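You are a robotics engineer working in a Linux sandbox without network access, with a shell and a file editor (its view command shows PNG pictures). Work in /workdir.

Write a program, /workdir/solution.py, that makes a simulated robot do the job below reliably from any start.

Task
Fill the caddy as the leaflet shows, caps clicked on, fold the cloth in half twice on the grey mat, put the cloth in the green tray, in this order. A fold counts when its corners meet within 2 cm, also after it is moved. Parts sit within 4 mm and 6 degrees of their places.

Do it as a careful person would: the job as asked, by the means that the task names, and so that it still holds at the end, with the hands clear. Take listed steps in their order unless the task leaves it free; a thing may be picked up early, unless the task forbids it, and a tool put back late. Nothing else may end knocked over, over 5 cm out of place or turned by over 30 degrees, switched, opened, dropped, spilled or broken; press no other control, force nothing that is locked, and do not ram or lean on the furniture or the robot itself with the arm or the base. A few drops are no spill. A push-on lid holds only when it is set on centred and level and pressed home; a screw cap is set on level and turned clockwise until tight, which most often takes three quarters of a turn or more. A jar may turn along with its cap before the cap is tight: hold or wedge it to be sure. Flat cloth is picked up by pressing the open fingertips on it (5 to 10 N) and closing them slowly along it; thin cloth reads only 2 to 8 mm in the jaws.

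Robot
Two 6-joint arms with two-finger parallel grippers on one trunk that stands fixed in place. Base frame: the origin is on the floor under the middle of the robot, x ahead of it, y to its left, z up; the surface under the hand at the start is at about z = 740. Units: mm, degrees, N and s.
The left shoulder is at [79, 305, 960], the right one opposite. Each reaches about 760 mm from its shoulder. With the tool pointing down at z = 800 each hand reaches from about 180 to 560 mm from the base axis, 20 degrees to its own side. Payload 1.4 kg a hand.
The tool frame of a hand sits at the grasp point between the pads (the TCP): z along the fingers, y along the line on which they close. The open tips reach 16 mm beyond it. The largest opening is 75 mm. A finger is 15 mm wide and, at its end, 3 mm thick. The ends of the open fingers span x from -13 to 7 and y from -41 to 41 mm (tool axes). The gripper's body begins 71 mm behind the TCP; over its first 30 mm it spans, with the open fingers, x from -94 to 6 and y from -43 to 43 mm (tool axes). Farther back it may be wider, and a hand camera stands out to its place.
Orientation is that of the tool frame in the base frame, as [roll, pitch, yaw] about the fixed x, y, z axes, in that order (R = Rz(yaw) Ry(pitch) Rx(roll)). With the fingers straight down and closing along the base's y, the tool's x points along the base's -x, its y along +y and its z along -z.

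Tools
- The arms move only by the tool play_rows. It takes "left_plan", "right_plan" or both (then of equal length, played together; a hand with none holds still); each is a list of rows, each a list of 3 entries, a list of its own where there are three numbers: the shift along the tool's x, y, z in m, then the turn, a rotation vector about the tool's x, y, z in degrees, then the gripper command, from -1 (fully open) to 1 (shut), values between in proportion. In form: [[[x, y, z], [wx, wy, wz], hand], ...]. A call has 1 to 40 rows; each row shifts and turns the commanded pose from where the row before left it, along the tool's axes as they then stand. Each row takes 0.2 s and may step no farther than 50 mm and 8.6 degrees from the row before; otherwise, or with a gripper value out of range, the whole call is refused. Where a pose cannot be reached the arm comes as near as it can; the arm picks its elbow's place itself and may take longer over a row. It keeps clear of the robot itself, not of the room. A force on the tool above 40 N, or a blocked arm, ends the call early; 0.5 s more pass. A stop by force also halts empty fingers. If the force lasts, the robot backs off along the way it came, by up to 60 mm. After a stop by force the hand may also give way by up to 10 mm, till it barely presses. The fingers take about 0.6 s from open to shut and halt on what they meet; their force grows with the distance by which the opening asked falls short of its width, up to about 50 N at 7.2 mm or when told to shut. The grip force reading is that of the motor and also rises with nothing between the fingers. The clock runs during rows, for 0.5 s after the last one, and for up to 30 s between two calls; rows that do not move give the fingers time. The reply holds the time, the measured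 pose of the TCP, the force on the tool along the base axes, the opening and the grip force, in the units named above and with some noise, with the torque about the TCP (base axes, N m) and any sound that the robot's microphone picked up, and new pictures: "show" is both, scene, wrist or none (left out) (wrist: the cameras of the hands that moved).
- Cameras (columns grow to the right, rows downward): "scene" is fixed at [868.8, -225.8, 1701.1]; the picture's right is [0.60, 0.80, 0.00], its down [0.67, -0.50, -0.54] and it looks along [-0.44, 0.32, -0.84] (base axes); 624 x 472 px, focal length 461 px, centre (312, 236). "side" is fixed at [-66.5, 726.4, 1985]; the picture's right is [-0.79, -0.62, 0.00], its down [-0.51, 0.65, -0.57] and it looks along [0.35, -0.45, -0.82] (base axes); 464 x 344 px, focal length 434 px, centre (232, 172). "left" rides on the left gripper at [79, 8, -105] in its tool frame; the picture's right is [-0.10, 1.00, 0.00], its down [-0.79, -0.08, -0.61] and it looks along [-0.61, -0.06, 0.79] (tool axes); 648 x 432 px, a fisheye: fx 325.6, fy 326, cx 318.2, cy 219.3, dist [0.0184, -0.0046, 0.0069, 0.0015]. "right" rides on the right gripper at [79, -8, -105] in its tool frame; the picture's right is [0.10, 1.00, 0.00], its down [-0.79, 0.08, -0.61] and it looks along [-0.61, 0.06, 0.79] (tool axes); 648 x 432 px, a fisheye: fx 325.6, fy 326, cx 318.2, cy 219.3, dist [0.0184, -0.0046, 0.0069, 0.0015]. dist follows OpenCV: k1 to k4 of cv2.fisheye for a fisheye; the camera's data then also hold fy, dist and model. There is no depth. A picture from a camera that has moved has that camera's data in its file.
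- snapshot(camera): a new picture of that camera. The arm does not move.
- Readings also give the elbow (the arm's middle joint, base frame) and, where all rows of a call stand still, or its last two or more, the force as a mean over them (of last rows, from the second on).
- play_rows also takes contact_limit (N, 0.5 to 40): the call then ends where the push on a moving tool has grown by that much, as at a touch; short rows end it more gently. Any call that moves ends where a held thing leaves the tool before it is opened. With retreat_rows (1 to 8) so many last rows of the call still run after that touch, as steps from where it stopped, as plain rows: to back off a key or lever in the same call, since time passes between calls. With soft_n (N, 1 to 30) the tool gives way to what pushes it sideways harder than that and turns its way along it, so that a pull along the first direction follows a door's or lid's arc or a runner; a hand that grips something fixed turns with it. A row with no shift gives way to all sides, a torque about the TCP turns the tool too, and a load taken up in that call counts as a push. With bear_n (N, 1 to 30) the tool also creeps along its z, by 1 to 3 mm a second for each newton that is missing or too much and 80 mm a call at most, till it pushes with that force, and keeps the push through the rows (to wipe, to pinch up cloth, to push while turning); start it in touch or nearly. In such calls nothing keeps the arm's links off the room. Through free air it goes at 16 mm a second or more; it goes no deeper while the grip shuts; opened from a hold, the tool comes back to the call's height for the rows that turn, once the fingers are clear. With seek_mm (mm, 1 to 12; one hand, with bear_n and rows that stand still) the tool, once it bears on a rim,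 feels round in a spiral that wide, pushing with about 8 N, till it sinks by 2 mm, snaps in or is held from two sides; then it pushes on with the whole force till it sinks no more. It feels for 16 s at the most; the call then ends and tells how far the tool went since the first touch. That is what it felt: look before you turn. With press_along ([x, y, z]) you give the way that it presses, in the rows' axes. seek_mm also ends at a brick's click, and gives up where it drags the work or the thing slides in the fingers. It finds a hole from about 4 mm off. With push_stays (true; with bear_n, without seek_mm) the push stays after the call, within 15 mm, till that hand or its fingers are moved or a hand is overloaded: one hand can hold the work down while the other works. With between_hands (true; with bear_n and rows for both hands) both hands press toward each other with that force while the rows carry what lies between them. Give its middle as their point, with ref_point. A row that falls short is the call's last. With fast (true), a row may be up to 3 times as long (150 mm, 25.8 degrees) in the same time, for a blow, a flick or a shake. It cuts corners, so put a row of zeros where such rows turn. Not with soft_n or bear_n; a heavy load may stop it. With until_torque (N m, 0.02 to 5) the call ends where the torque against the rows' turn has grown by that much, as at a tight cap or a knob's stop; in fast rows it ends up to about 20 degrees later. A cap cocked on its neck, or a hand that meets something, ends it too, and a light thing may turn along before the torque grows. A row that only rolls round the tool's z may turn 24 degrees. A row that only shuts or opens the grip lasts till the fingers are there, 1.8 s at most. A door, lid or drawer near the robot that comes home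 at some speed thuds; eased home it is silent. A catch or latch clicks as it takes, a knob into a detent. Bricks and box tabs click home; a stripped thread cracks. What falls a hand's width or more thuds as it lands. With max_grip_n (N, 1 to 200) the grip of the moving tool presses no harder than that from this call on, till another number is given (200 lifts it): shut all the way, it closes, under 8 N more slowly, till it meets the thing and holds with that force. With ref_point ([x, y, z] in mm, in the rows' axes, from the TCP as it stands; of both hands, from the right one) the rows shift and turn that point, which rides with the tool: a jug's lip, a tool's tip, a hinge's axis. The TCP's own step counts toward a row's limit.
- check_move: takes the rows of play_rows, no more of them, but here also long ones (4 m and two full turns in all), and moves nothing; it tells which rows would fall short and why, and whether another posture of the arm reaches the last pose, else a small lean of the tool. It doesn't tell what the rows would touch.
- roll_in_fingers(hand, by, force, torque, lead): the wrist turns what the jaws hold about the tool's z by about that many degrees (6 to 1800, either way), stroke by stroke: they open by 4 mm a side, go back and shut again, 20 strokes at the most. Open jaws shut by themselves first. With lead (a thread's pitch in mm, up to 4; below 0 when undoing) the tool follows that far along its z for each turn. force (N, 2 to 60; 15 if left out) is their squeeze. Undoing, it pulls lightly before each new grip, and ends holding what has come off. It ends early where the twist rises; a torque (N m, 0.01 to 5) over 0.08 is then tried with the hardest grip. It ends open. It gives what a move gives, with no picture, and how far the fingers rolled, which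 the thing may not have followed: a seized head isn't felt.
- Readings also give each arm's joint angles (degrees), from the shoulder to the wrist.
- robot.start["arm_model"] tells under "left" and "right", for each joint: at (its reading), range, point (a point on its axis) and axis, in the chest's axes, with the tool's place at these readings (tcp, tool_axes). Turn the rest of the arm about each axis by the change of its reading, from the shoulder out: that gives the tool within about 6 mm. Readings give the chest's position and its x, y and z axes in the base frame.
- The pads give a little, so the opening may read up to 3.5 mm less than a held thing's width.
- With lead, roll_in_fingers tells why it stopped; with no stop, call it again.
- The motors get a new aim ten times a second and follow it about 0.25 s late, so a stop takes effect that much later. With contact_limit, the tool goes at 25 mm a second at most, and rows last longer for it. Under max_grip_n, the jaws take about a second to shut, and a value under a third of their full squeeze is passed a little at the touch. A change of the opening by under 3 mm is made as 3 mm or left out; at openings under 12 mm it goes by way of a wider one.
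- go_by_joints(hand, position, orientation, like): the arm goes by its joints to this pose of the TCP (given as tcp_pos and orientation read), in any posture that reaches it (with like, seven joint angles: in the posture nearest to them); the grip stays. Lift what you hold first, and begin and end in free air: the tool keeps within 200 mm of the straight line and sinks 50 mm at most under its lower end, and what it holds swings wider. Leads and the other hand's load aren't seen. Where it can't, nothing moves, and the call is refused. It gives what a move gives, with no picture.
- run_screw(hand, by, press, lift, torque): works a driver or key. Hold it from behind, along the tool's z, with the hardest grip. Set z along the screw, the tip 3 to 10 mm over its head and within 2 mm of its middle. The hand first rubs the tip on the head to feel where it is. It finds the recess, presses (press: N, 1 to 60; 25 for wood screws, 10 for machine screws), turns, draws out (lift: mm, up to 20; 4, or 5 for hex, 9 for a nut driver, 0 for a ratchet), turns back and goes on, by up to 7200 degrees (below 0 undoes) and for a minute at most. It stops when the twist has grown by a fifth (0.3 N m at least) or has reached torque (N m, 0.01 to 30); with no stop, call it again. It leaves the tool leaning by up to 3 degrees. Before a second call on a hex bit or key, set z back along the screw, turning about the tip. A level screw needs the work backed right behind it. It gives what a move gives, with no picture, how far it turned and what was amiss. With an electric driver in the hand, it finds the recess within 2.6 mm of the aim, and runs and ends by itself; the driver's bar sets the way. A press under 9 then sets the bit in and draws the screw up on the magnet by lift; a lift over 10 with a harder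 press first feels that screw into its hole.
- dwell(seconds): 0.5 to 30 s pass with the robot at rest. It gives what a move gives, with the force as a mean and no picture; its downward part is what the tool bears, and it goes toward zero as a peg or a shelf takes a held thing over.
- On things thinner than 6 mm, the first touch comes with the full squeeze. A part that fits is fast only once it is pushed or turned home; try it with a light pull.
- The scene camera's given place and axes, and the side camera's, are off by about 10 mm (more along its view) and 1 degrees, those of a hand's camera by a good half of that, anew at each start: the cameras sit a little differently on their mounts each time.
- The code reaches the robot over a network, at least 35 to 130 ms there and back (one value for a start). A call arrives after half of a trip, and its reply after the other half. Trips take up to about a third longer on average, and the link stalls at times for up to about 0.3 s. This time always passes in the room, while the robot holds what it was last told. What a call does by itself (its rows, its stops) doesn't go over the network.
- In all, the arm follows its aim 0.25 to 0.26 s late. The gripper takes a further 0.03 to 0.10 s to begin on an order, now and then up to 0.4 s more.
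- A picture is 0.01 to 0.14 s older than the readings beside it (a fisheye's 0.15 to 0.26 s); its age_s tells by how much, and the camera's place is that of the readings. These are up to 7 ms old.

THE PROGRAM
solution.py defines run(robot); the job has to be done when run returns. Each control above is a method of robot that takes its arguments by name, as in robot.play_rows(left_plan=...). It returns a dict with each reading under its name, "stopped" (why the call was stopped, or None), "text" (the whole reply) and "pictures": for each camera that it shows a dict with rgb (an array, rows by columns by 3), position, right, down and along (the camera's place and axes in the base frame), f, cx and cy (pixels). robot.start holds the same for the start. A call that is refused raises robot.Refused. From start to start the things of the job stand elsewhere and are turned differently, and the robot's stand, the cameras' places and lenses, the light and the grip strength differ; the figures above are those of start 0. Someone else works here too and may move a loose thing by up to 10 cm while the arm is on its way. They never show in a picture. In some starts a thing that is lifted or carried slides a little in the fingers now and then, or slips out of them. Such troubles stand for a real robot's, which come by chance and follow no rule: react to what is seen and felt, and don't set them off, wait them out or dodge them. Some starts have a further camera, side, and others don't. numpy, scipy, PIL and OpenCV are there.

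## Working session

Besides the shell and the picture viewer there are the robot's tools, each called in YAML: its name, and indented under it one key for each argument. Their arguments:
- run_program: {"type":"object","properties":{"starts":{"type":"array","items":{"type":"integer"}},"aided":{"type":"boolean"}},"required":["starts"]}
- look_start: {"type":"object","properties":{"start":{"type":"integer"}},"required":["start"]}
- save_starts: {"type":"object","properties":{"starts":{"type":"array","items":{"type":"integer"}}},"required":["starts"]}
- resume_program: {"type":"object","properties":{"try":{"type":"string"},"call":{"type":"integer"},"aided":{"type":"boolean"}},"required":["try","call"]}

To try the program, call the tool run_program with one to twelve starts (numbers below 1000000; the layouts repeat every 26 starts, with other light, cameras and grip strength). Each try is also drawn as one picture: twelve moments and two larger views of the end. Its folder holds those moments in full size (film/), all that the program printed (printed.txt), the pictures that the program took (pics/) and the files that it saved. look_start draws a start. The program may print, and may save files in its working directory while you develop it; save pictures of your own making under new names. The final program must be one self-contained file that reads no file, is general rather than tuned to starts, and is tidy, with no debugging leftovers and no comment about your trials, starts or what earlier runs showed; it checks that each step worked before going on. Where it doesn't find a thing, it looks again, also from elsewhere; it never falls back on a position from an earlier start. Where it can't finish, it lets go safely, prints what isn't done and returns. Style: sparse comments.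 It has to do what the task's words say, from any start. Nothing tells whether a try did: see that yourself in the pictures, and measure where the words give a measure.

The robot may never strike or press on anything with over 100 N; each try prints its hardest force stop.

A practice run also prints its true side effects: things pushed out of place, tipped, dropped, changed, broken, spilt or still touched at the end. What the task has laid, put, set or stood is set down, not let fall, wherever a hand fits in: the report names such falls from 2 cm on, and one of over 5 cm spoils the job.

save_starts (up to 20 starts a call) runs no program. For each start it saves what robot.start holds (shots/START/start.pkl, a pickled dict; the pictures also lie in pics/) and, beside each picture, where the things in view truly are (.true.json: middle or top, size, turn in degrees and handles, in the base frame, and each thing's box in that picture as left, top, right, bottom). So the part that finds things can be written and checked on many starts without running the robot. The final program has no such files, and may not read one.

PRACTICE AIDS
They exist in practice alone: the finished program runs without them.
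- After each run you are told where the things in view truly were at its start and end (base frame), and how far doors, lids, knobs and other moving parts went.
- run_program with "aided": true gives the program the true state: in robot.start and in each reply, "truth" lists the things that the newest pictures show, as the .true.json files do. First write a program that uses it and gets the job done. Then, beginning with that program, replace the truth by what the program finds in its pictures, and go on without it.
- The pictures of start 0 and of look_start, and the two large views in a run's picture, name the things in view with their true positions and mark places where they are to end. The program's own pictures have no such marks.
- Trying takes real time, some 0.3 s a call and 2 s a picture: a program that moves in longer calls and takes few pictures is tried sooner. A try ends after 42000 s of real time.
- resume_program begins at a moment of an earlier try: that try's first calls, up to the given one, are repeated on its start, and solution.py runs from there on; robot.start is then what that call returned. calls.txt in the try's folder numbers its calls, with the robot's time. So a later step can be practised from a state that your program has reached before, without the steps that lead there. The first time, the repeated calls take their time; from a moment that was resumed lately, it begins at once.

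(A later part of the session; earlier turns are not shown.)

```bash
cd /workdir && cat dev/cdbg.py dev/cgo.py dev/go.py; cat var.sh cz.sh cv.sh cs.sh
```

```text
def _corners(self):
    T = self.robot.truth
    if 'cloth' not in T or 'grey mat' not in T: return None
    m = T['grey mat']['top']; C = (self.mat * flat(m[0], m[1], MAT).inv()).carry(np.array(T['cloth']['own_corners'], float))
    if not hasattr(self, 'c0'): self.c0 = int(np.argmax(C[:, 1] - C[:, 0]))
    return np.roll(C, -self.c0, 0)
def _tell(self, tag, seen=None, view=None):
    C = _corners(self); s = ''
    if view is not None: cv2.imwrite('v_%03d_%s.jpg' % (self.robot.n, tag.replace(' ', '-')), view.rgb[..., ::-1])
    if C is None: return log(tag, self.robot.n, seen)
    f = lambda c: '%4.0f,%4.0f,%3.0f|' % tuple(c @ getattr(self, 'turned', np.eye(3))); t = self.robot.truth['cloth']
    if seen is not None: s = 'err ' + ' '.join('%.1f,%.1f' % tuple((p - C[norm(C - p).argmin()])[:2]) for p in np.atleast_2d(seen))
    elif view is not None and tag[:3] in ('nea', 'far', 'end'): s = 'UNSEEN'
    two = norm(C[0] - C[1]) < 150
    log('%-12s %3d c3 %s' % (tag, self.robot.n, f(self.mat.inv().carry(C[3:])[0])), f(C[0] - C[2 if two else 3]), *((f(C[1] - C[2]), f(C[3] - C[2]), 'SPREAD %.0f xy %.0f' % (max(norm(p - q) for p, q in combinations(C, 2)), max(norm((p - q)[:2]) for p, q in combinations(C, 2)))) if two else (f(C[1] - C[2]), '%.0f %.0f' % (norm(C[0] - C[1]), norm(C[2] - C[3])))),
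        'top %.0f' % (t['top_z'] - MAT), '%.1f %.1f' % (self.left.opening, self.right.opening), s)
def _fingers(self, arm, way):
    T = arm.tool(); f = T.carry(fingertip(T.R) + np.array([[0, 1, 0], [0, -1, 0]]) * arm.opening / 2); f = f[np.argsort(f @ way)]
    if arm.opening > 15: self._f0 = f
    else: log('     pinch', arm.side, 'tilt %.0f z %.1f %.1f -> %.1f inner slid %.1f opening %.1f' % (np.degrees(np.arccos(-T.R[2, 2])), *(self._f0[:, 2] - MAT), f[0, 2] - MAT, (f[1] - self._f0[1]) @ way, arm.opening))
Motion.tell, Motion.fingers, Motion.corners = _tell, _fingers, _corners
_K = {}
def K(name, default): return _K.get(name, default)
def pick_variant():
    V = eval(open('/workdir/tmp/variants').read()); k = 0
    while True:
        try: os.mkdir('/workdir/tmp/lock/%d' % k); break
        except FileExistsError: k += 1
    _K.update(V[k % len(V)]); log('VARIANT', _K)

def _say(self, tag, arm, corner, way):
    C = _corners(self)
    if C is None: return
    F = np.array([way, np.cross(UP, way), UP]); C = (C[[2, 1, 0, 3] if norm(C[0] - C[1]) < 150 else [3, 0]] - corner) @ F.T
    T = arm.tool(); f = T.carry(fingertip(T.R) + np.array([[0, 1, 0], [0, -1, 0]]) * arm.opening / 2); f = (f[np.argsort(f @ way)] - corner) @ F.T
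    log('.%-6s' % tag, '%.0f %.0f %.1f %.1f #' % (*f[0], f[1, 2]), '|'.join('%.0f %.0f %.0f' % tuple(c) for c in C), arm.opening)
Motion.say = _say
def run(robot):
    robot = Rec(robot); t0 = time.time(); S = os.getcwd().split('start')[-1].split('_')[0]; f = '/workdir/tmp/cal/%s.pkl' % S
    try:
        pick_variant()
        if robot.start['clock'] > 1: b = restore(Folder, robot); b.__dict__.setdefault('snaps', 0)
        elif os.path.exists(f):
            b = Folder.__new__(Folder); b.__dict__.update(undump(f, robot)); b.__dict__.setdefault('snaps', 0)
            for a in b.arms: a.lead[:] = 0; a.grip = -1.; a.read(robot.start); a.order = a.q.copy()
            b.park(b.right); b.park(b.left)
        else: b = Folder(robot); b.calibrate(); dump(b.__dict__, f)
        if not b.things: b.furnish()
        b.fixtures[0] = box(-2000, 2000, -2000, 2000, 0, TABLE + 22); stage = getattr(b, 'stage', 0)
        for k, name in enumerate(K('steps', ['fold_once', 'fold_again', 'stow'])):
            if k < stage: continue
            getattr(b, name)(); b.park(b.left); b.park(b.right); b.shot(name); b.tell(name.upper()); b.stage = k + 1; checkpoint(b, name.replace('_', '-'))
    except Stuck as e: log('STUCK', e)
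    except Exception: print(traceback.format_exc()[-300:]); log(traceback.format_exc())
    print('calls', robot.n, 'real %.0f' % (time.time() - t0))
def run(robot):
    robot = Rec(robot); t0 = time.time()
    try:
        if robot.start['clock'] > 1: b = restore(Filler, robot); b.__dict__.setdefault('snaps', 0)
        else: b = Filler(robot); b.calibrate(); checkpoint(b, 'cal')
        if not b.things: b.furnish()
        b.fill(); b.park(b.left); b.park(b.right); checkpoint(b, 'filled')
    except Exception: print(traceback.format_exc()[-500:]); log(traceback.format_exc())
    print('calls', robot.n, 'real %.0f' % (time.time() - t0))
#!/bin/bash
# var.sh FROM 'variants' builds...
echo "$1" > tmp/from; echo "$2" > tmp/variants; rm -rf tmp/lock; mkdir tmp/lock; shift 2; python3 build.py "$@"
#!/bin/bash
# cz.sh RUN : very compact cloth log
./cs.sh $1 | grep -av "^VAR.*{}\|^opened.* 30[0-9] top\|^laid\|refit\|^opened\|^scooped\|^stack\|^STOW\|^ span\|^scooped.*SPREAD" | sed 's/end [^ ]* pinch \(.\)[a-z]* tilt/\1/; s/ far / /g; s/inner slid/sl/; s/opening/o/; s/tilts[^]]*]//; s/\. / /g; s/\.]/]/g; s/pinch right//' | tr '\n' '~' | sed 's/~ at/ at/g; s/~\([lr] \)/ ; \1/g; s/~far/ /g' | tr '~' '\n' | sed 's/  */ /g'
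#!/bin/bash
# cv.sh cols globs... : montage of scene crops (round the cloth) and wrist pictures
python3 - "$@" <<'PY'
import glob,cv2,sys,numpy as np
from mont import mont
F=[f for g in sys.argv[2:] for f in sorted(glob.glob('runs/'+g),key=lambda f:(f.split('/')[1],f.split('/')[-1][2:]))];ims=[]
for f in F:
    im=cv2.imread(f)
    if '/s_' in f:
        b,g,r=np.moveaxis(im.astype(float),-1,0);n,_,st,c=cv2.connectedComponentsWithStats(np.uint8((b>1.5*r)&(b>1.1*g)&(b>40)));k=1+st[1:,4].argmax() if n>1 else 0;w=int(max(st[k,2],st[k,3],90)*.7)
        x,y=int(st[k,0]+st[k,2]/2),int(st[k,1]+st[k,3]/2);im=cv2.resize(cv2.copyMakeBorder(im,w,w,w,w,0)[y:y+2*w,x:x+2*w],(300,300),interpolation=cv2.INTER_CUBIC)
    else: im=cv2.resize(im[0:400,124:524],(300,300))
    ims.append(np.uint8(255*(im/255.)**.8))
mont(ims,int(sys.argv[1]),'tmp/a.png',1,[f[5:8]+'.'+f.split('/')[1].split('start')[1]+f.split('/')[-1][1:-4] for f in F])
PY
#!/bin/bash
# cs.sh RUN [pattern] : compact cloth log
for d in runs/$1_start*; do echo "== $d"; grep -av "^check\|^restored\|^  File\|^    [a-z~^].*[(=]\|^Trace\|^   *[~^]" $d/out.txt | grep -a "${2:-.}" | cut -c1-150 | sed 's/np.float64//g; s/ c3 [^|]*|//; s/  */ /g' | awk '{ if ($1=="far"||$1=="near"||$1=="end"||$1=="flat") {i=index($0,"err"); print $1,(i?substr($0,i+4):"UNSEEN")} else print }' | tr '\n' '~' | sed 's/~far/ far/g; s/~ pinch/ pinch/g; s/~ sides/ sides/g; s/~ pleats/ pleats/; s/~near/ near/g; s/~flat/ flat/' | tr '~' '\n'; done
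```

```bash
cd /workdir && cp src/l_pinch.py dev/old6_pinch.txt && cp src/m_cloth.py dev/old6_cloth.txt && grep -n "def cloth_outline" -A48 src/f_things.py; grep -n "def tint" -A22 src/f_things.py; grep -n "class Map" -A32 src/*.py | cut -d- -f3-; cat t34.py; cat dev/rec.py | head -60; cat ed.py
```

```text
218:def cloth_outline(views, grid, z):
219-    """Points round the cloth as seen from above, if it lies at that height; and which of them border on the unseen."""
220-    layers = tint(grid.layers(views, z), 'cloth')
221-    blue = np.uint8(cv2.GaussianBlur(np.float32(consensus(layers, 1.)), (3, 3), 0) > .5)
222-    blue = cv2.morphologyEx(blue, cv2.MORPH_OPEN, np.ones((3, 3), np.uint8))
223-    contour = max(cv2.findContours(blue, cv2.RETR_EXTERNAL, cv2.CHAIN_APPROX_NONE)[0], key=cv2.contourArea, default=None)
224-    if contour is None or cv2.contourArea(contour) * grid.step ** 2 < 5000:
225-        raise Stuck('the cloth was not found')
226-    unseen = cv2.dilate(np.uint8(np.isnan(layers).all(0)), np.ones((5, 5), np.uint8))
227-    return grid.corner + grid.step * contour[:, 0, ::-1], unseen[contour[:, 0, 1], contour[:, 0, 0]] > 0
228-
229-
230-def area(polygon):
231-    x, y = polygon[..., 0], polygon[..., 1]
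232-    return np.sum(x * np.roll(y, -1, -1) - y * np.roll(x, -1, -1), -1) / 2
233-
234-
235-def corners_of(outline):
236-    """The four points of an outline that enclose the most, anticlockwise."""
237-    hull = cv2.approxPolyDP(cv2.convexHull(np.float32(outline)), 1., True)[:, 0]
238-    fours = hull[list(combinations(range(len(hull)), 4))]
239-    return np.float64(fours[area(fours).argmax()])
140:def tint(colour, name):
141-    """How surely pixels have that colour, from 0 to 1; NaN stays."""
142-    if name == 'black':
143-        return np.clip((.48 - colour.max(-1)) * 7, 0, 1) * np.clip((.16 - np.ptp(colour, axis=-1)) * 15, 0, 1)
144-    if name == 'white':
145-        return np.clip((colour.min(-1) - .55) * 6, 0, 1) * np.clip((.2 - np.ptp(colour, axis=-1)) * 12, 0, 1)
146-    hsv = cv2.cvtColor(np.float32(np.nan_to_num(colour)).reshape(-1, 1, 3), cv2.COLOR_RGB2HSV).reshape(colour.shape)
147-    hue, width = HUES[name]
148-    return np.clip(3.5 - 3 * np.abs(wrap(hsv[..., 0] - hue)) / width, 0, 1) * np.clip((hsv[..., 1] - .22) * 7, 0, 1) + 0 * colour[..., 0]
149-
150-
151-def patch(x, y, x0, x1, half):
152-    return (x >= x0) & (x <= x1) & (np.abs(y) <= half)
153-
154-
155-def lying(x, y, z, yaw):
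156-    return Pose([x, y, z], rot(2, yaw) @ rot(1, 90))
157-
158-
159-def guesses(thing, views, grid, filled, count=3):
160-    """Likely poses of a thing that rests on the table, from its colours as seen from above; filled names the caddy's markers."""
161-    def evidence(z, name=thing.colour):
162-        return consensus(tint(grid.layers(views, z), name), .4)
src/d_view.py:128:class Map:
    """A grid over the table, for pictures as from straight above."""

    def __init__(self, x0, x1, y0, y1, step):
        self.step, self.corner = step, np.array([x0, y0], float)
        self.xy = np.stack(np.meshgrid(np.arange(x0, x1, step), np.arange(y0, y1, step), indexing='ij'), -1).astype(float)

    def spots(self, z):
        return np.dstack([self.xy, np.full(self.xy.shape[:2], z)])

    def layers(self, views, z):
        """Each view's colours at that height; NaN where it sees nothing."""
        layers = []
        for view in views:
            uv = view.pixels(self.spots(z))
            layers.append(np.where(sample(view.clear, uv)[..., None] > 0, sample(view.colour, uv), np.nan))
        return np.array(layers)

    def search(self, terms, yaws):
        """Best place and yaw of a pattern: terms pair an evidence map with a weight function of x and y."""
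        best = np.full(self.xy.shape[:2], -np.inf, np.float32), np.zeros(self.xy.shape[:2])
        for yaw in yaws:
            score = 0
            for evidence, radius, weight in terms:
                ticks = np.arange(-int(radius / self.step), int(radius / self.step) + 1) * self.step
                x, y = np.moveaxis(np.stack(np.meshgrid(ticks, ticks, indexing='ij'), -1) @ rot(2, yaw)[:2, :2], -1, 0)
                score = score + cv2.filter2D(np.float32(evidence), -1, np.float32(weight(x, y)), borderType=cv2.BORDER_CONSTANT)
            best[1][score > best[0]] = yaw
            np.maximum(best[0], score, out=best[0])
        return best

    def peaks(self, scores, yaws, count, apart):
        scores, found = scores.copy(), []
# offline reach test of the cloth stages over layouts (perfect perception, no contact)
import sys, re, numpy as np, off, camlib
src = open('solution.py').read(); G = {'__name__': 'x'}; exec(src, G); globals().update({k: v for k, v in G.items() if k[0] != '_'})
import os; os.makedirs('tmp/mock', exist_ok=True); os.chdir('tmp/mock')
if len(sys.argv) > 1: G['_K'].update(eval(sys.argv[1]))
class Fake(Folder):
    worst = 0; tight = 99
    def play(s, orders, grips=None, **o):
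        for a, O in orders.items():
            if not np.isfinite(O).all(): raise Stuck('nan')
            s.worst = max(s.worst, np.degrees(np.arccos(-a.tool(np.array(O)).R[:, 2, 2])).max() if a.tool(O[-1]).p[2] < 800 else 0)
            a.order = np.array(O[-1]); a.q = a.order - STICTION * a.lead
            if grips is not None: a.grip = grips[-1]; a.opening = max(4, (1 - a.grip) * 37.5)
        s.tight = min(s.tight, gap(s.left.solids(), s.right.balls(s.right.q, s.right.opening)))
    def look(s, a): return None
    def tell(s, *a): pass
    def shot(s, *a): pass
    def fingers(s, *a): pass
    def find(s, t): pass
    def spread(s, *a): pass
    def posture(s, arm, spot, way, *a, **k): s.last = (arm.side, spot.round(), round(bearing(way)), a[0]); return Folder.posture(s, arm, spot, way, *a, **k)
    def corners(s): return np.full((4, 3), 999.)
    def quad(s, *a): return s.Q
G['cloth_corner'] = lambda *a: None; G['log'] = lambda *a: print('   ', *a, end='') if 'drape' in a[0] else None
for S in eval(sys.argv[2]) if len(sys.argv) > 2 else range(26):
    b = Fake.__new__(Fake); b.__dict__.update(undump('/workdir/tmp/cal/3.pkl')); T = camlib.truth(S)
    for a in b.arms: a.q = PARK[a.side].copy(); a.order = a.q.copy()
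    b.mat = flat(*T['grey mat']['top'][:2], MAT); b.tray = Thing('tray', TRAY, 'green'); b.tray.pose = flat(*T['tray']['top'][:2], TABLE, T['tray']['yaw'])
    b.caddy = Thing('caddy', CADDY); b.caddy.pose = flat(*T['marker caddy']['centre'][:2], TABLE, T['marker caddy']['yaw']); b.things = [b.tray, b.caddy]
    b.fixtures = [box(-2000, 2000, -2000, 2000, 0, TABLE + 22)]; C = np.array(T['cloth']['own_corners'], float); C[:, 2] = MAT; b.Q = np.roll(C, -np.argmax(C[:, 1] - C[:, 0]), 0)
    print(S, end=' ')
    for name in ('fold_once', 'fold_again', 'stow'):
        b.worst, b.tight = 0, 99
        try: getattr(b, name)(); print(name[-4:], 'tilt %.0f gap %.0f' % (b.worst, b.tight), end=' | '); b.park(b.left); b.park(b.right)
        except Stuck as e:
            import traceback; print(name, 'STUCK', e, [f.name for f in traceback.extract_tb(e.__traceback__)][-3:], b.last, end=''); break
    print()
import pickle, time, os, traceback, glob, io
np.set_printoptions(precision=1, suppress=True, linewidth=200)
class Rec:
    def __init__(self, robot, n0=0):
        self._r = robot; self.n = n0; self.start = robot.start; self.Refused = robot.Refused
        self._f = open('log.pkl', 'wb'); self._t = open('text.txt', 'w'); self.truth = {}; self.last = robot.start
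        self._save('start', {}, robot.start)
    def _save(self, name, kw, r):
        r2 = dict(r)
        r2['pictures'] = {k: {**{a: b for a, b in v.items() if a != 'rgb'}, 'png': cv2.imencode('.png', v['rgb'])[1]} for k, v in r.get('pictures', {}).items()} if name == 'start' else list(r.get('pictures', {}))
        pickle.dump((self.n, name, kw, r2), self._f); self._f.flush()
        for t in r.get('truth') or []:
            o = self.truth.get(t['name']); self.truth[t['name']] = t; c = lambda t: np.array(t.get('centre') or t.get('top') or [0, 0, 0], float)
            if o and norm(c(t) - c(o)) > 7 and abs(c(t)[2] - c(o)[2]) < 2 and t['name'] != 'cloth' and c(t)[2] < 812: log('   JUMP', self.n, t['name'], c(o), c(t))
        extra = [l for l in r.get('text', '').split('\n') if l and not l.startswith(('left_', 'right_', 'chest', 'clock', 'left joints', 'right joints'))]
        print(self.n, name, {k: (len(v) if k.endswith('plan') else v) for k, v in kw.items()}, r.get('clock'), r.get('stopped'), extra, file=self._t, flush=True)
    def __getattr__(self, name):
        f = getattr(self._r, name)
        def g(**kw):
            self.n += 1
            r = f(**kw); self._save(name, kw, r)
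            if 'clock' in r and name != 'check_move': self.last = r
            return r
        return g
_out = []
def log(*a):
    if not _out: _out.append(open('out.txt', 'w'))
    print(*a, file=_out[0], flush=True)
Solid.pad = 0.
def _png(b): return cv2.imdecode(b, 1)
def _blank(c): return c.__new__(c)
class _P(pickle.Pickler):
    def __init__(s, f):
        super().__init__(f); s.names = {id(v): k for k, v in globals().items() if isinstance(v, (type, Shape)) and k[0] != '_' or k in ('_png', '_blank')}
    def persistent_id(s, o):
        if isinstance(o, Rec): return 'robot'
        if isinstance(o, View) : o.__dict__.pop('colour', None); o.__dict__.pop('dullness', None); o.__dict__.pop('clear', None)
        return s.names.get(id(o))
def dump(o, path):
    with open(path, 'wb') as f: _P(f).dump(o)
def undump(path, robot=None):
    class U(pickle.Unpickler):
        def persistent_load(s, k): return robot if k == 'robot' else globals()[k]
    return U(open(path, 'rb')).load()
def checkpoint(bench, tag=''):
    r = bench.robot
    dump(bench.__dict__, 'ck_%d_%s_%s.pkl' % (r.n, tag, r.last.get('clock'))); log('checkpoint', r.n, tag)
def restore(cls, robot):
    st = robot.start; best = None
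    for f in sorted(glob.glob('/workdir/runs/' + open('/workdir/tmp/from').read().strip() + '*/ck_*.pkl')):
        if abs(float(f[:-4].split('_')[-1]) - st['clock']) > 15: continue
        d = undump(f, robot)
        miss = sum(np.abs(a.q - joints_of(st, a.side)).max() for a in d['arms']) + abs(float(f[:-4].split('_')[-1]) - st['clock']) - 9 * (os.path.exists('/workdir/tmp/from') and '/' + open('/workdir/tmp/from').read().strip() in f)
        if best is None or miss <= best[0]: best = miss, f, d
    b = cls.__new__(cls); b.__dict__.update(best[2]); robot.n = int(os.path.basename(best[1]).split('_')[1]); log('restored', best[1], best[0])
    return b
def sub(f,a,b):
    f='/workdir/'+f;s=open(f).read();assert s.count(a)==1,(f,a,s.count(a));open(f,'w').write(s.replace(a,b))
def block(f,start,end,new):
    f='/workdir/'+f;s=open(f).read();i=s.index(start);j=s.index(end,i) if end else len(s);open(f,'w').write(s[:i]+new+s[j:])
```

```bash
cd /workdir && ls runs/124_start20/pics | head -12; python3 - <<'E'
import glob,cv2,numpy as np
F=[f for f in sorted(glob.glob('runs/124_start20/pics/*.png')) if 'scene' not in f and 'side' not in f]
print([f.split('/')[-1] for f in F][-14:])
E
head -20 runs/124_start20/out.txt | cut -c1-150
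```

```text
000_left.json
000_left.png
000_right.json
000_right.png
000_scene.json
000_scene.png
000_side.json
000_side.png
006_left.json
006_left.png
009_left.json
009_left.png
['035_left.png', '040_left.png', '054_right.png', '064_left.png', '076_left.png', '077_right.png', '080_left.png', '081_right.png', '084_left.png', '085_right.png', '095_left.png', '096_right.png', '103_left.png', '113_left.png']
VARIANT {}
  drawn 110 [-162.  120.] [-130. -186.] [ 148. -126.] [ 84. 156.]
end left      30 c3   86, 160,  1| -304, -51, -2| -300, -71,  0| 307 287 top 17 33.9 75.1 UNSEEN
     pinch left tilt 1 z 2.0 2.6 -> 2.6 inner slid -0.6 opening 0.0
end right     41 c3   84, 161,  1| -285, -49, -1| -300, -71,  0| 307 288 top 17 0.0 34.2 UNSEEN
     pinch right tilt 4 z 0.7 1.0 -> 0.8 inner slid -5.4 opening 2.6
end left      50 c3   84, 161,  1| -285, -49,  0| -278, -57,  0| 298 288 top 18 37.1 1.7 UNSEEN
     pinch left tilt 1 z 1.7 2.3 -> 2.2 inner slid -0.7 opening 2.0
   insets [17. 17.] [ 19. -25.] span 278
far left      60 c3  -26, 180, 24|  -96, -46,195|  -61,  -2,229| 258 300 top 247 1.7 1.7 UNSEEN
far right     61 c3  -24, 180, 24|  -98, -47,195|  -61,  -2,229| 257 300 top 247 1.7 1.7 err -1.0,-2.0
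  at [ 20. 162.] [ -23. -121.]
far left      63 c3  -84, 173,  1| -102, -56,155| -120,  -5,158| 253 306 top 177 1.7 1.7 UNSEEN
far right     64 c3  -84, 173,  1| -101, -56,155| -120,  -5,158| 252 306 top 177 1.7 1.7 err -1.5,-7.7
  at [ 20. 162.] [ -31. -136.]
far left      66 c3  -84, 173,  1|  -20, -17, 86|  -65,  37, 32| 246 301 top 87 1.7 1.7 UNSEEN
far right     67 c3  -84, 173,  1|  -21, -17, 86|  -65,  37, 32| 246 301 top 87 1.7 1.7 err 13.2,0.4
  at [ 20. 162.] [ -33. -125.]
laid          73 c3  -84, 173,  1|   99, -57, 16|   -4,  35, -1| 220 305 top 49 1.4 2.0 
opened        76 c3  -84, 173,  1|  121, -46,  0|   38,   6,  9| 254 305 top 33 40.0 40.0 
```

```bash
cd /workdir && ls runs/124_start20/pics | grep png | head -14 | tr '\n' ' '; python3 - <<'E'
import glob,cv2,numpy as np
from mont import mont
F=[f for f in sorted(glob.glob('runs/124_start20/pics/*.png')) if 'scene' not in f and 'side' not in f][2:6]
mont([cv2.resize(cv2.imread(f),(486,324)) for f in F],2,'tmp/a.png',1,[f[-14:] for f in F])
E
grep -n "def consensus" -A8 src/*.py
```

```text
000_left.png 000_right.png 000_scene.png 000_side.png 006_left.png 009_left.png 011_left.png 014_left.png 029_left.png 032_left.png 035_left.png 036_scene.png 040_left.png 054_right.png src/d_view.py:172:def consensus(values, quantile=.5, least=1):
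src/d_view.py-173-    """A quantile over the views that see each spot; 0 where too few do."""
src/d_view.py-174-    count = np.sum(~np.isnan(values), 0)
src/d_view.py-175-    index = np.maximum(count - 1, 0) * quantile
src/d_view.py-176-    ordered = np.sort(values, 0)
src/d_view.py-177-    middle = sum(np.take_along_axis(ordered, f(index).astype(int)[None], 0)[0] for f in (np.floor, np.ceil)) / 2
src/d_view.py-178-    return np.where(count >= least, middle, 0)
```

View /workdir/tmp/a.png

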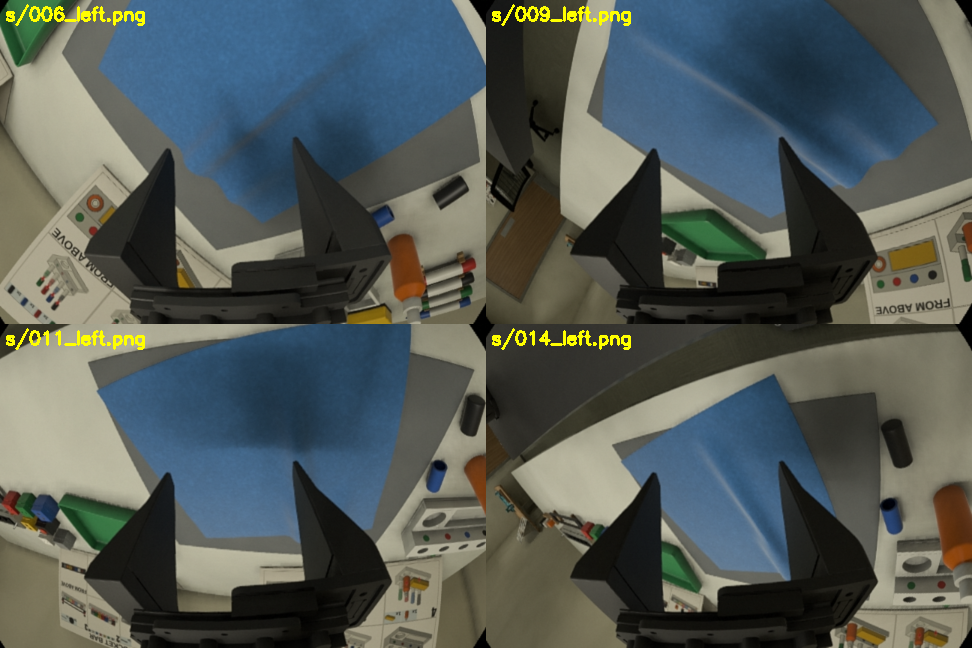

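```bash
cd /workdir && cat off.py; cat dev/dbg.py; sed -n 60,127p src/d_view.py
```

```text
from lib import *
import pickle,glob,sys,time
from mont import mont
import camlib
np.set_printoptions(precision=2,suppress=True,linewidth=170)
def load(f):
    f=open(f,'rb');L=[]
    while True:
        try:L.append(pickle.load(f))
        except EOFError:return L
def start_of(d):
    st=load(d+'/log.pkl')[0][3]
    for p in st['pictures'].values(): p['rgb']=cv2.imdecode(p['png'],1)
    return st
def survey(d,side,sel=slice(None)):
    arm=Arm(side,start_of(d));V=[]
    for s,q,o,rgb in pickle.load(open(d+'/survey.pkl','rb'))[0]:
        if s==side: arm.q,arm.opening=q,o;V.append(View(arm,rgb))
    return arm,V[sel]
def cal(s,side='left'): return pickle.load(open(f'tmp/cal_{s}_{side}.pkl','rb'))
def to_world(mat,T):
    m=T['grey mat']['top'];return mat*flat(m[0],m[1],MAT).inv()
def bench(run,tag='cal',cls=None):
    f=sorted(glob.glob(f'/workdir/runs/{run}/ck_*_{tag}_*.pkl'),key=lambda f:int(f.split('ck_')[1].split('_')[0]))[-1]
    cls=cls or globals().get('Job') or Survey
    b=cls.__new__(cls);b.__dict__.update(undump(f));return b
def ortho(views,x0,x1,y0,y1,step,z=742):
    g=Map(x0,x1,y0,y1,step);L=g.layers(views,z)
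    im=np.stack([consensus(L[...,k]) for k in (2,1,0)],-1)
    return np.ascontiguousarray(np.uint8(np.clip(im[::-1,::-1]*220,0,255))),lambda p:(int((y1-p[1])/step),int((x1-p[0])/step))
def replay(run,b,call):
    """puts the bench in its state at a look of a run; returns the view"""
    d=f'/workdir/runs/{run}';L=[(n,r) for n,name,kw,r in load(d+'/log.pkl') if name!='start' and r['pictures']]
    side=[c for n,r in L if n==call for c in r['pictures']][0];k=[n for n,r in L if side in r['pictures']].index(call)
    f=sorted(glob.glob(f'{d}/pics/*_{side}.png'),key=lambda f:int(f.split('/')[-1].split('_')[0]));f=f[len(f)-sum(side in r['pictures'] for n,r in L)+k]
    arm=getattr(b,side);arm.read(dict(L)[call])
    if glob.glob(d+'/states.pkl'):
        n,_,A,T,b.true_cloth=[s for s in load(d+'/states.pkl') if s[0]==call][0];by={t.name:t for t in b.things}
        for a,(q,o,held,hold) in zip(b.arms,A): a.q,a.opening,a.held,a.hold=q,o,by.get(held),hold and Pose(*hold)
        for name,(p,R,base) in T.items(): by[name].pose,by[name].base=Pose(p,R),by.get(base)
    return View(arm,cv2.imread(f)[...,::-1].copy())
TRUE_NAME = {'caddy': 'marker caddy', 'eraser': 'board eraser', 'bottle': 'board spray bottle'}
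TRUE_MID = {id(CADDY): 23, id(ERASER): 15.5, id(BOTTLE): 58, id(MARKER): 64, id(CAP): 20, id(TRAY): 4}
def _true(self, thing):
    T = self.robot.truth; t = T.get(TRUE_NAME.get(thing.name, thing.name.replace(' cap', ' marker cap'))); m = T.get('grey mat')
    if t is None or m is None: return None
    return (self.mat * flat(m['top'][0], m['top'][1], MAT).inv()).carry(np.array([t.get('centre') or t['top']], float))[0], t
def _note(self, tag, thing, pose, score=0):
    t = _true(self, thing); c = (pose * Pose(TRUE_MID[id(thing.shape)] * UP)).p
    log('   ', tag, thing.name, '%.2f' % score, 'moved', c - (thing.pose * Pose(TRUE_MID[id(thing.shape)] * UP)).p, *(('err', c - t[0], 'tilt', t[1].get('tilt')) if t else ()))
def _crop(self, view, spot, tag):
    cv2.imwrite('c_%03d_%s.jpg' % (self.robot.n, tag), view.rgb[..., ::-1])
def _desc(self, st):
    q = st.arm.joints(st.tool); return '%s tilt %.0f q5 %.0f q6 %.0f' % (st.arm.side, np.degrees(np.arccos(-st.tool.R[2, 2])), q[4], q[5])
def _shot(self, tag, cam='scene'):
    r = self.robot.snapshot(camera=cam); cv2.imwrite('s_%03d_%s.png' % (self.robot.n, tag), r['pictures'][cam]['rgb'][..., ::-1])
Motion.note, Motion.crop, Motion.desc, Motion.shot, Motion.true = _note, _crop, _desc, _shot, _true
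Motion.mark = lambda self, tag: checkpoint(self, tag.replace(' ', '-'))
_look, _states = Motion.look, []
def _logged_look(self, arm):
    v = _look(self, arm)
    if not _states: _states.append(open('states.pkl', 'wb'))
    pickle.dump((self.robot.n, arm.side, [(a.q, a.opening, a.held and a.held.name, a.hold and (a.hold.p, a.hold.R)) for a in self.arms],
                 {t.name: (t.pose.p, t.pose.R, t.base and t.base.name) for t in self.things if t.pose}, self.robot.truth.get('cloth')), _states[0]); _states[0].flush()
    return v
Motion.look = _logged_look

    def sees(self, points):
        return sample(self.clear, self.pixels(points)) > 0

    def white(self):
        """The colour of the brightest part of the table in view."""
        grid = np.stack(np.meshgrid(np.arange(0, self.lens.size[1], 4), np.arange(0, self.lens.size[0], 4)), -1)
        spots = self.ground(grid, TABLE)
        values = self.rgb[::4, ::4][(self.clear[::4, ::4] > 0) & (norm(spots - self.pose.p) < 900)].astype(np.float32)
        if len(values) < 100:
            return 180 * self.lens.cast
        level = (values / self.lens.cast).min(1)
        return np.median(values[level >= np.percentile(level, 85)], 0)

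    @cached_property
    def colour(self):
        """The picture scaled so that the table is about 1, 1, 1."""
        level = np.clip((self.white() / self.lens.cast).max(), 110, 255)
        return (self.rgb / (self.lens.cast * level)).astype(np.float32)

    @cached_property
    def dullness(self):
        """Low on all that is dark or coloured."""
        return cv2.GaussianBlur(self.colour ** 1.5, (0, 0), .6).min(2)

    def edges(self, outline, reach):
        """Looks for each point of an outline (point, tangent, way to the brighter side) across the edge."""
        points = outline[:, 0]
        uv = self.pixels(points)
        tangent = unit(self.pixels(points + .1 * outline[:, 1]) - uv)
        normal = tangent[:, ::-1] * [1, -1]
        normal *= np.sign(np.sum(normal * (self.pixels(points + .1 * outline[:, 2]) - uv), 1))[:, None]
        steps = np.arange(-reach - 1.5, reach + 1.6, .5)
        lines = uv[:, None] + steps[:, None] * normal[:, None]
        profile = sum(sample(self.dullness, lines + k * tangent[:, None]) for k in (-1, 0, 1)) / 3
        free = sample(self.clear, lines)
        slope = (profile[:, 4:] - profile[:, :-4]) * free[:, 4:] * free[:, :-4]
        rows = np.arange(len(uv))
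        peaks = (slope[:, 1:-1] >= slope[:, 2:]) & (slope[:, 1:-1] > slope[:, :-2])
        best = 1 + (peaks * slope[:, 1:-1] / (1 + (steps[3:-3] / reach) ** 2)).argmax(1)
        before, top, after = (slope[rows, best + k] for k in (-1, 0, 1))
        offset = steps[best + 2] + .5 * np.clip((after - before) / np.maximum(4 * top - 2 * before - 2 * after, 1e-6), -.5, .5)
        return uv + offset[:, None] * normal, normal, top * peaks[rows, best - 1] / (profile[rows, best + 4] + .3)


def rim(corners, step, bright=1.):
    """Outline of a level, anticlockwise polygon; brighter outside, or inside."""
    corners = np.asarray(corners, float)
    parts = []
    for a, b in zip(corners, np.roll(corners, -1, 0)):
        n = max(int(norm(b - a) / step), 1)
        points = a + (b - a) * ((np.arange(n) + .5) / n)[:, None]
        parts.append(np.stack(np.broadcast_arrays(points, unit(b - a), bright * np.cross(unit(b - a), UP)), 1))
    return np.concatenate(parts)


def rectangle(x0, x1, y0, y1, z):
    return np.array([[x0, y0, z], [x1, y0, z], [x1, y1, z], [x0, y1, z]], float)


def circle(x, y, z, radius, n=24):
    return [x, y, z] + radius * rot(2, np.arange(n) * 360 / n)[..., 0]


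def placed(outline, pose):
    return outline @ pose.R.T + np.array([pose.p, [0, 0, 0], [0, 0, 0]])
```

```bash
cd /workdir && python3 build.py >/dev/null; cat > t40.py <<'E'
from off import *
rng=np.random.default_rng(0)
for S in (0,1,2,5,12,14,18,20,23):
    b=Survey.__new__(Survey);b.__dict__.update(undump(f'tmp/cal/{S}.pkl'));T=camlib.truth(S)
    C=to_world(b.mat*flat(0,0,0,-90*round(bearing(b.mat.R[:,0])/90)),T).carry(np.array(T['cloth']['own_corners'],float))[:,:2];C=np.roll(C,-np.argmax(C@[-1,1]),0)
    V=b.views[b.left]+b.views[b.right];x,y,_=b.mat.p;g=Map(x-250,x+250,y-270,y+270,2);out=[]
    for q in (.5,1.):
      for k in range(4):
        vs=V if k==0 else [V[i] for i in rng.choice(len(V),8,replace=False)]
        o,cut=None,None
        import lib;old=lib.consensus;lib.consensus=lambda v,_=0,q=q:old(v,q)
        o,cut=cloth_outline(vs,g,MAT+2);lib.consensus=old;c=corners_of(o);c=np.roll(c,-np.argmax(c@[-1,1]),0)
        out.append('%2.0f/%2.0f%s'%(*norm(c-C)[:2],'*' if cut.any() else ' '))
      out.append('|')
    print(S,*out,'%.0f'%norm(C[0]-C[1]), b.mat.p[:2].round())
E
python3 t40.py
```

```text
0  5/ 1   4/ 1   7/ 1   4/ 1  |  2/ 1   4/ 1   2/ 1   2/ 1  | 305 [474.  70.]
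1  2/ 1   2/ 3   2/ 1   2/ 1  |  0/ 3   0/ 1   0/ 1   0/ 1  | 306 [ 594. -242.]
2  1/ 3   2/ 1   2/ 3   1/ 3  |  2/ 1   2/ 1   2/ 1   2/ 1  | 304 [456.  10.]
5  1/ 1   1/ 1   1/ 1   1/ 1  |  1/ 1   1/ 1   1/ 1   1/ 1  | 306 [420. -98.]
12  1/ 1   2/ 1   1/ 1   1/ 1  |  1/ 1   1/ 1   1/ 1   2/ 1  | 305 [516. 100.]
14  3/ 2   4/ 2   1/ 2   1/ 2  |  1/ 3   3/ 2   1/ 2   1/ 3  | 305 [444. -44.]
18  2/ 1   1/ 2   1/ 1   2/ 1  |  1/ 1   1/ 1   1/ 1   1/ 2  | 305 [552.  -2.]
20  4/ 3   3/ 3   6/ 2   3/ 2  |  3/ 0   3/ 2   2/ 2   3/ 4  | 305 [390. -26.]
23  3/ 1   7/ 1   2/ 2   5/ 1  |  1/ 1   1/ 1   2/ 1   1/ 1  | 305 [462. -98.]
```

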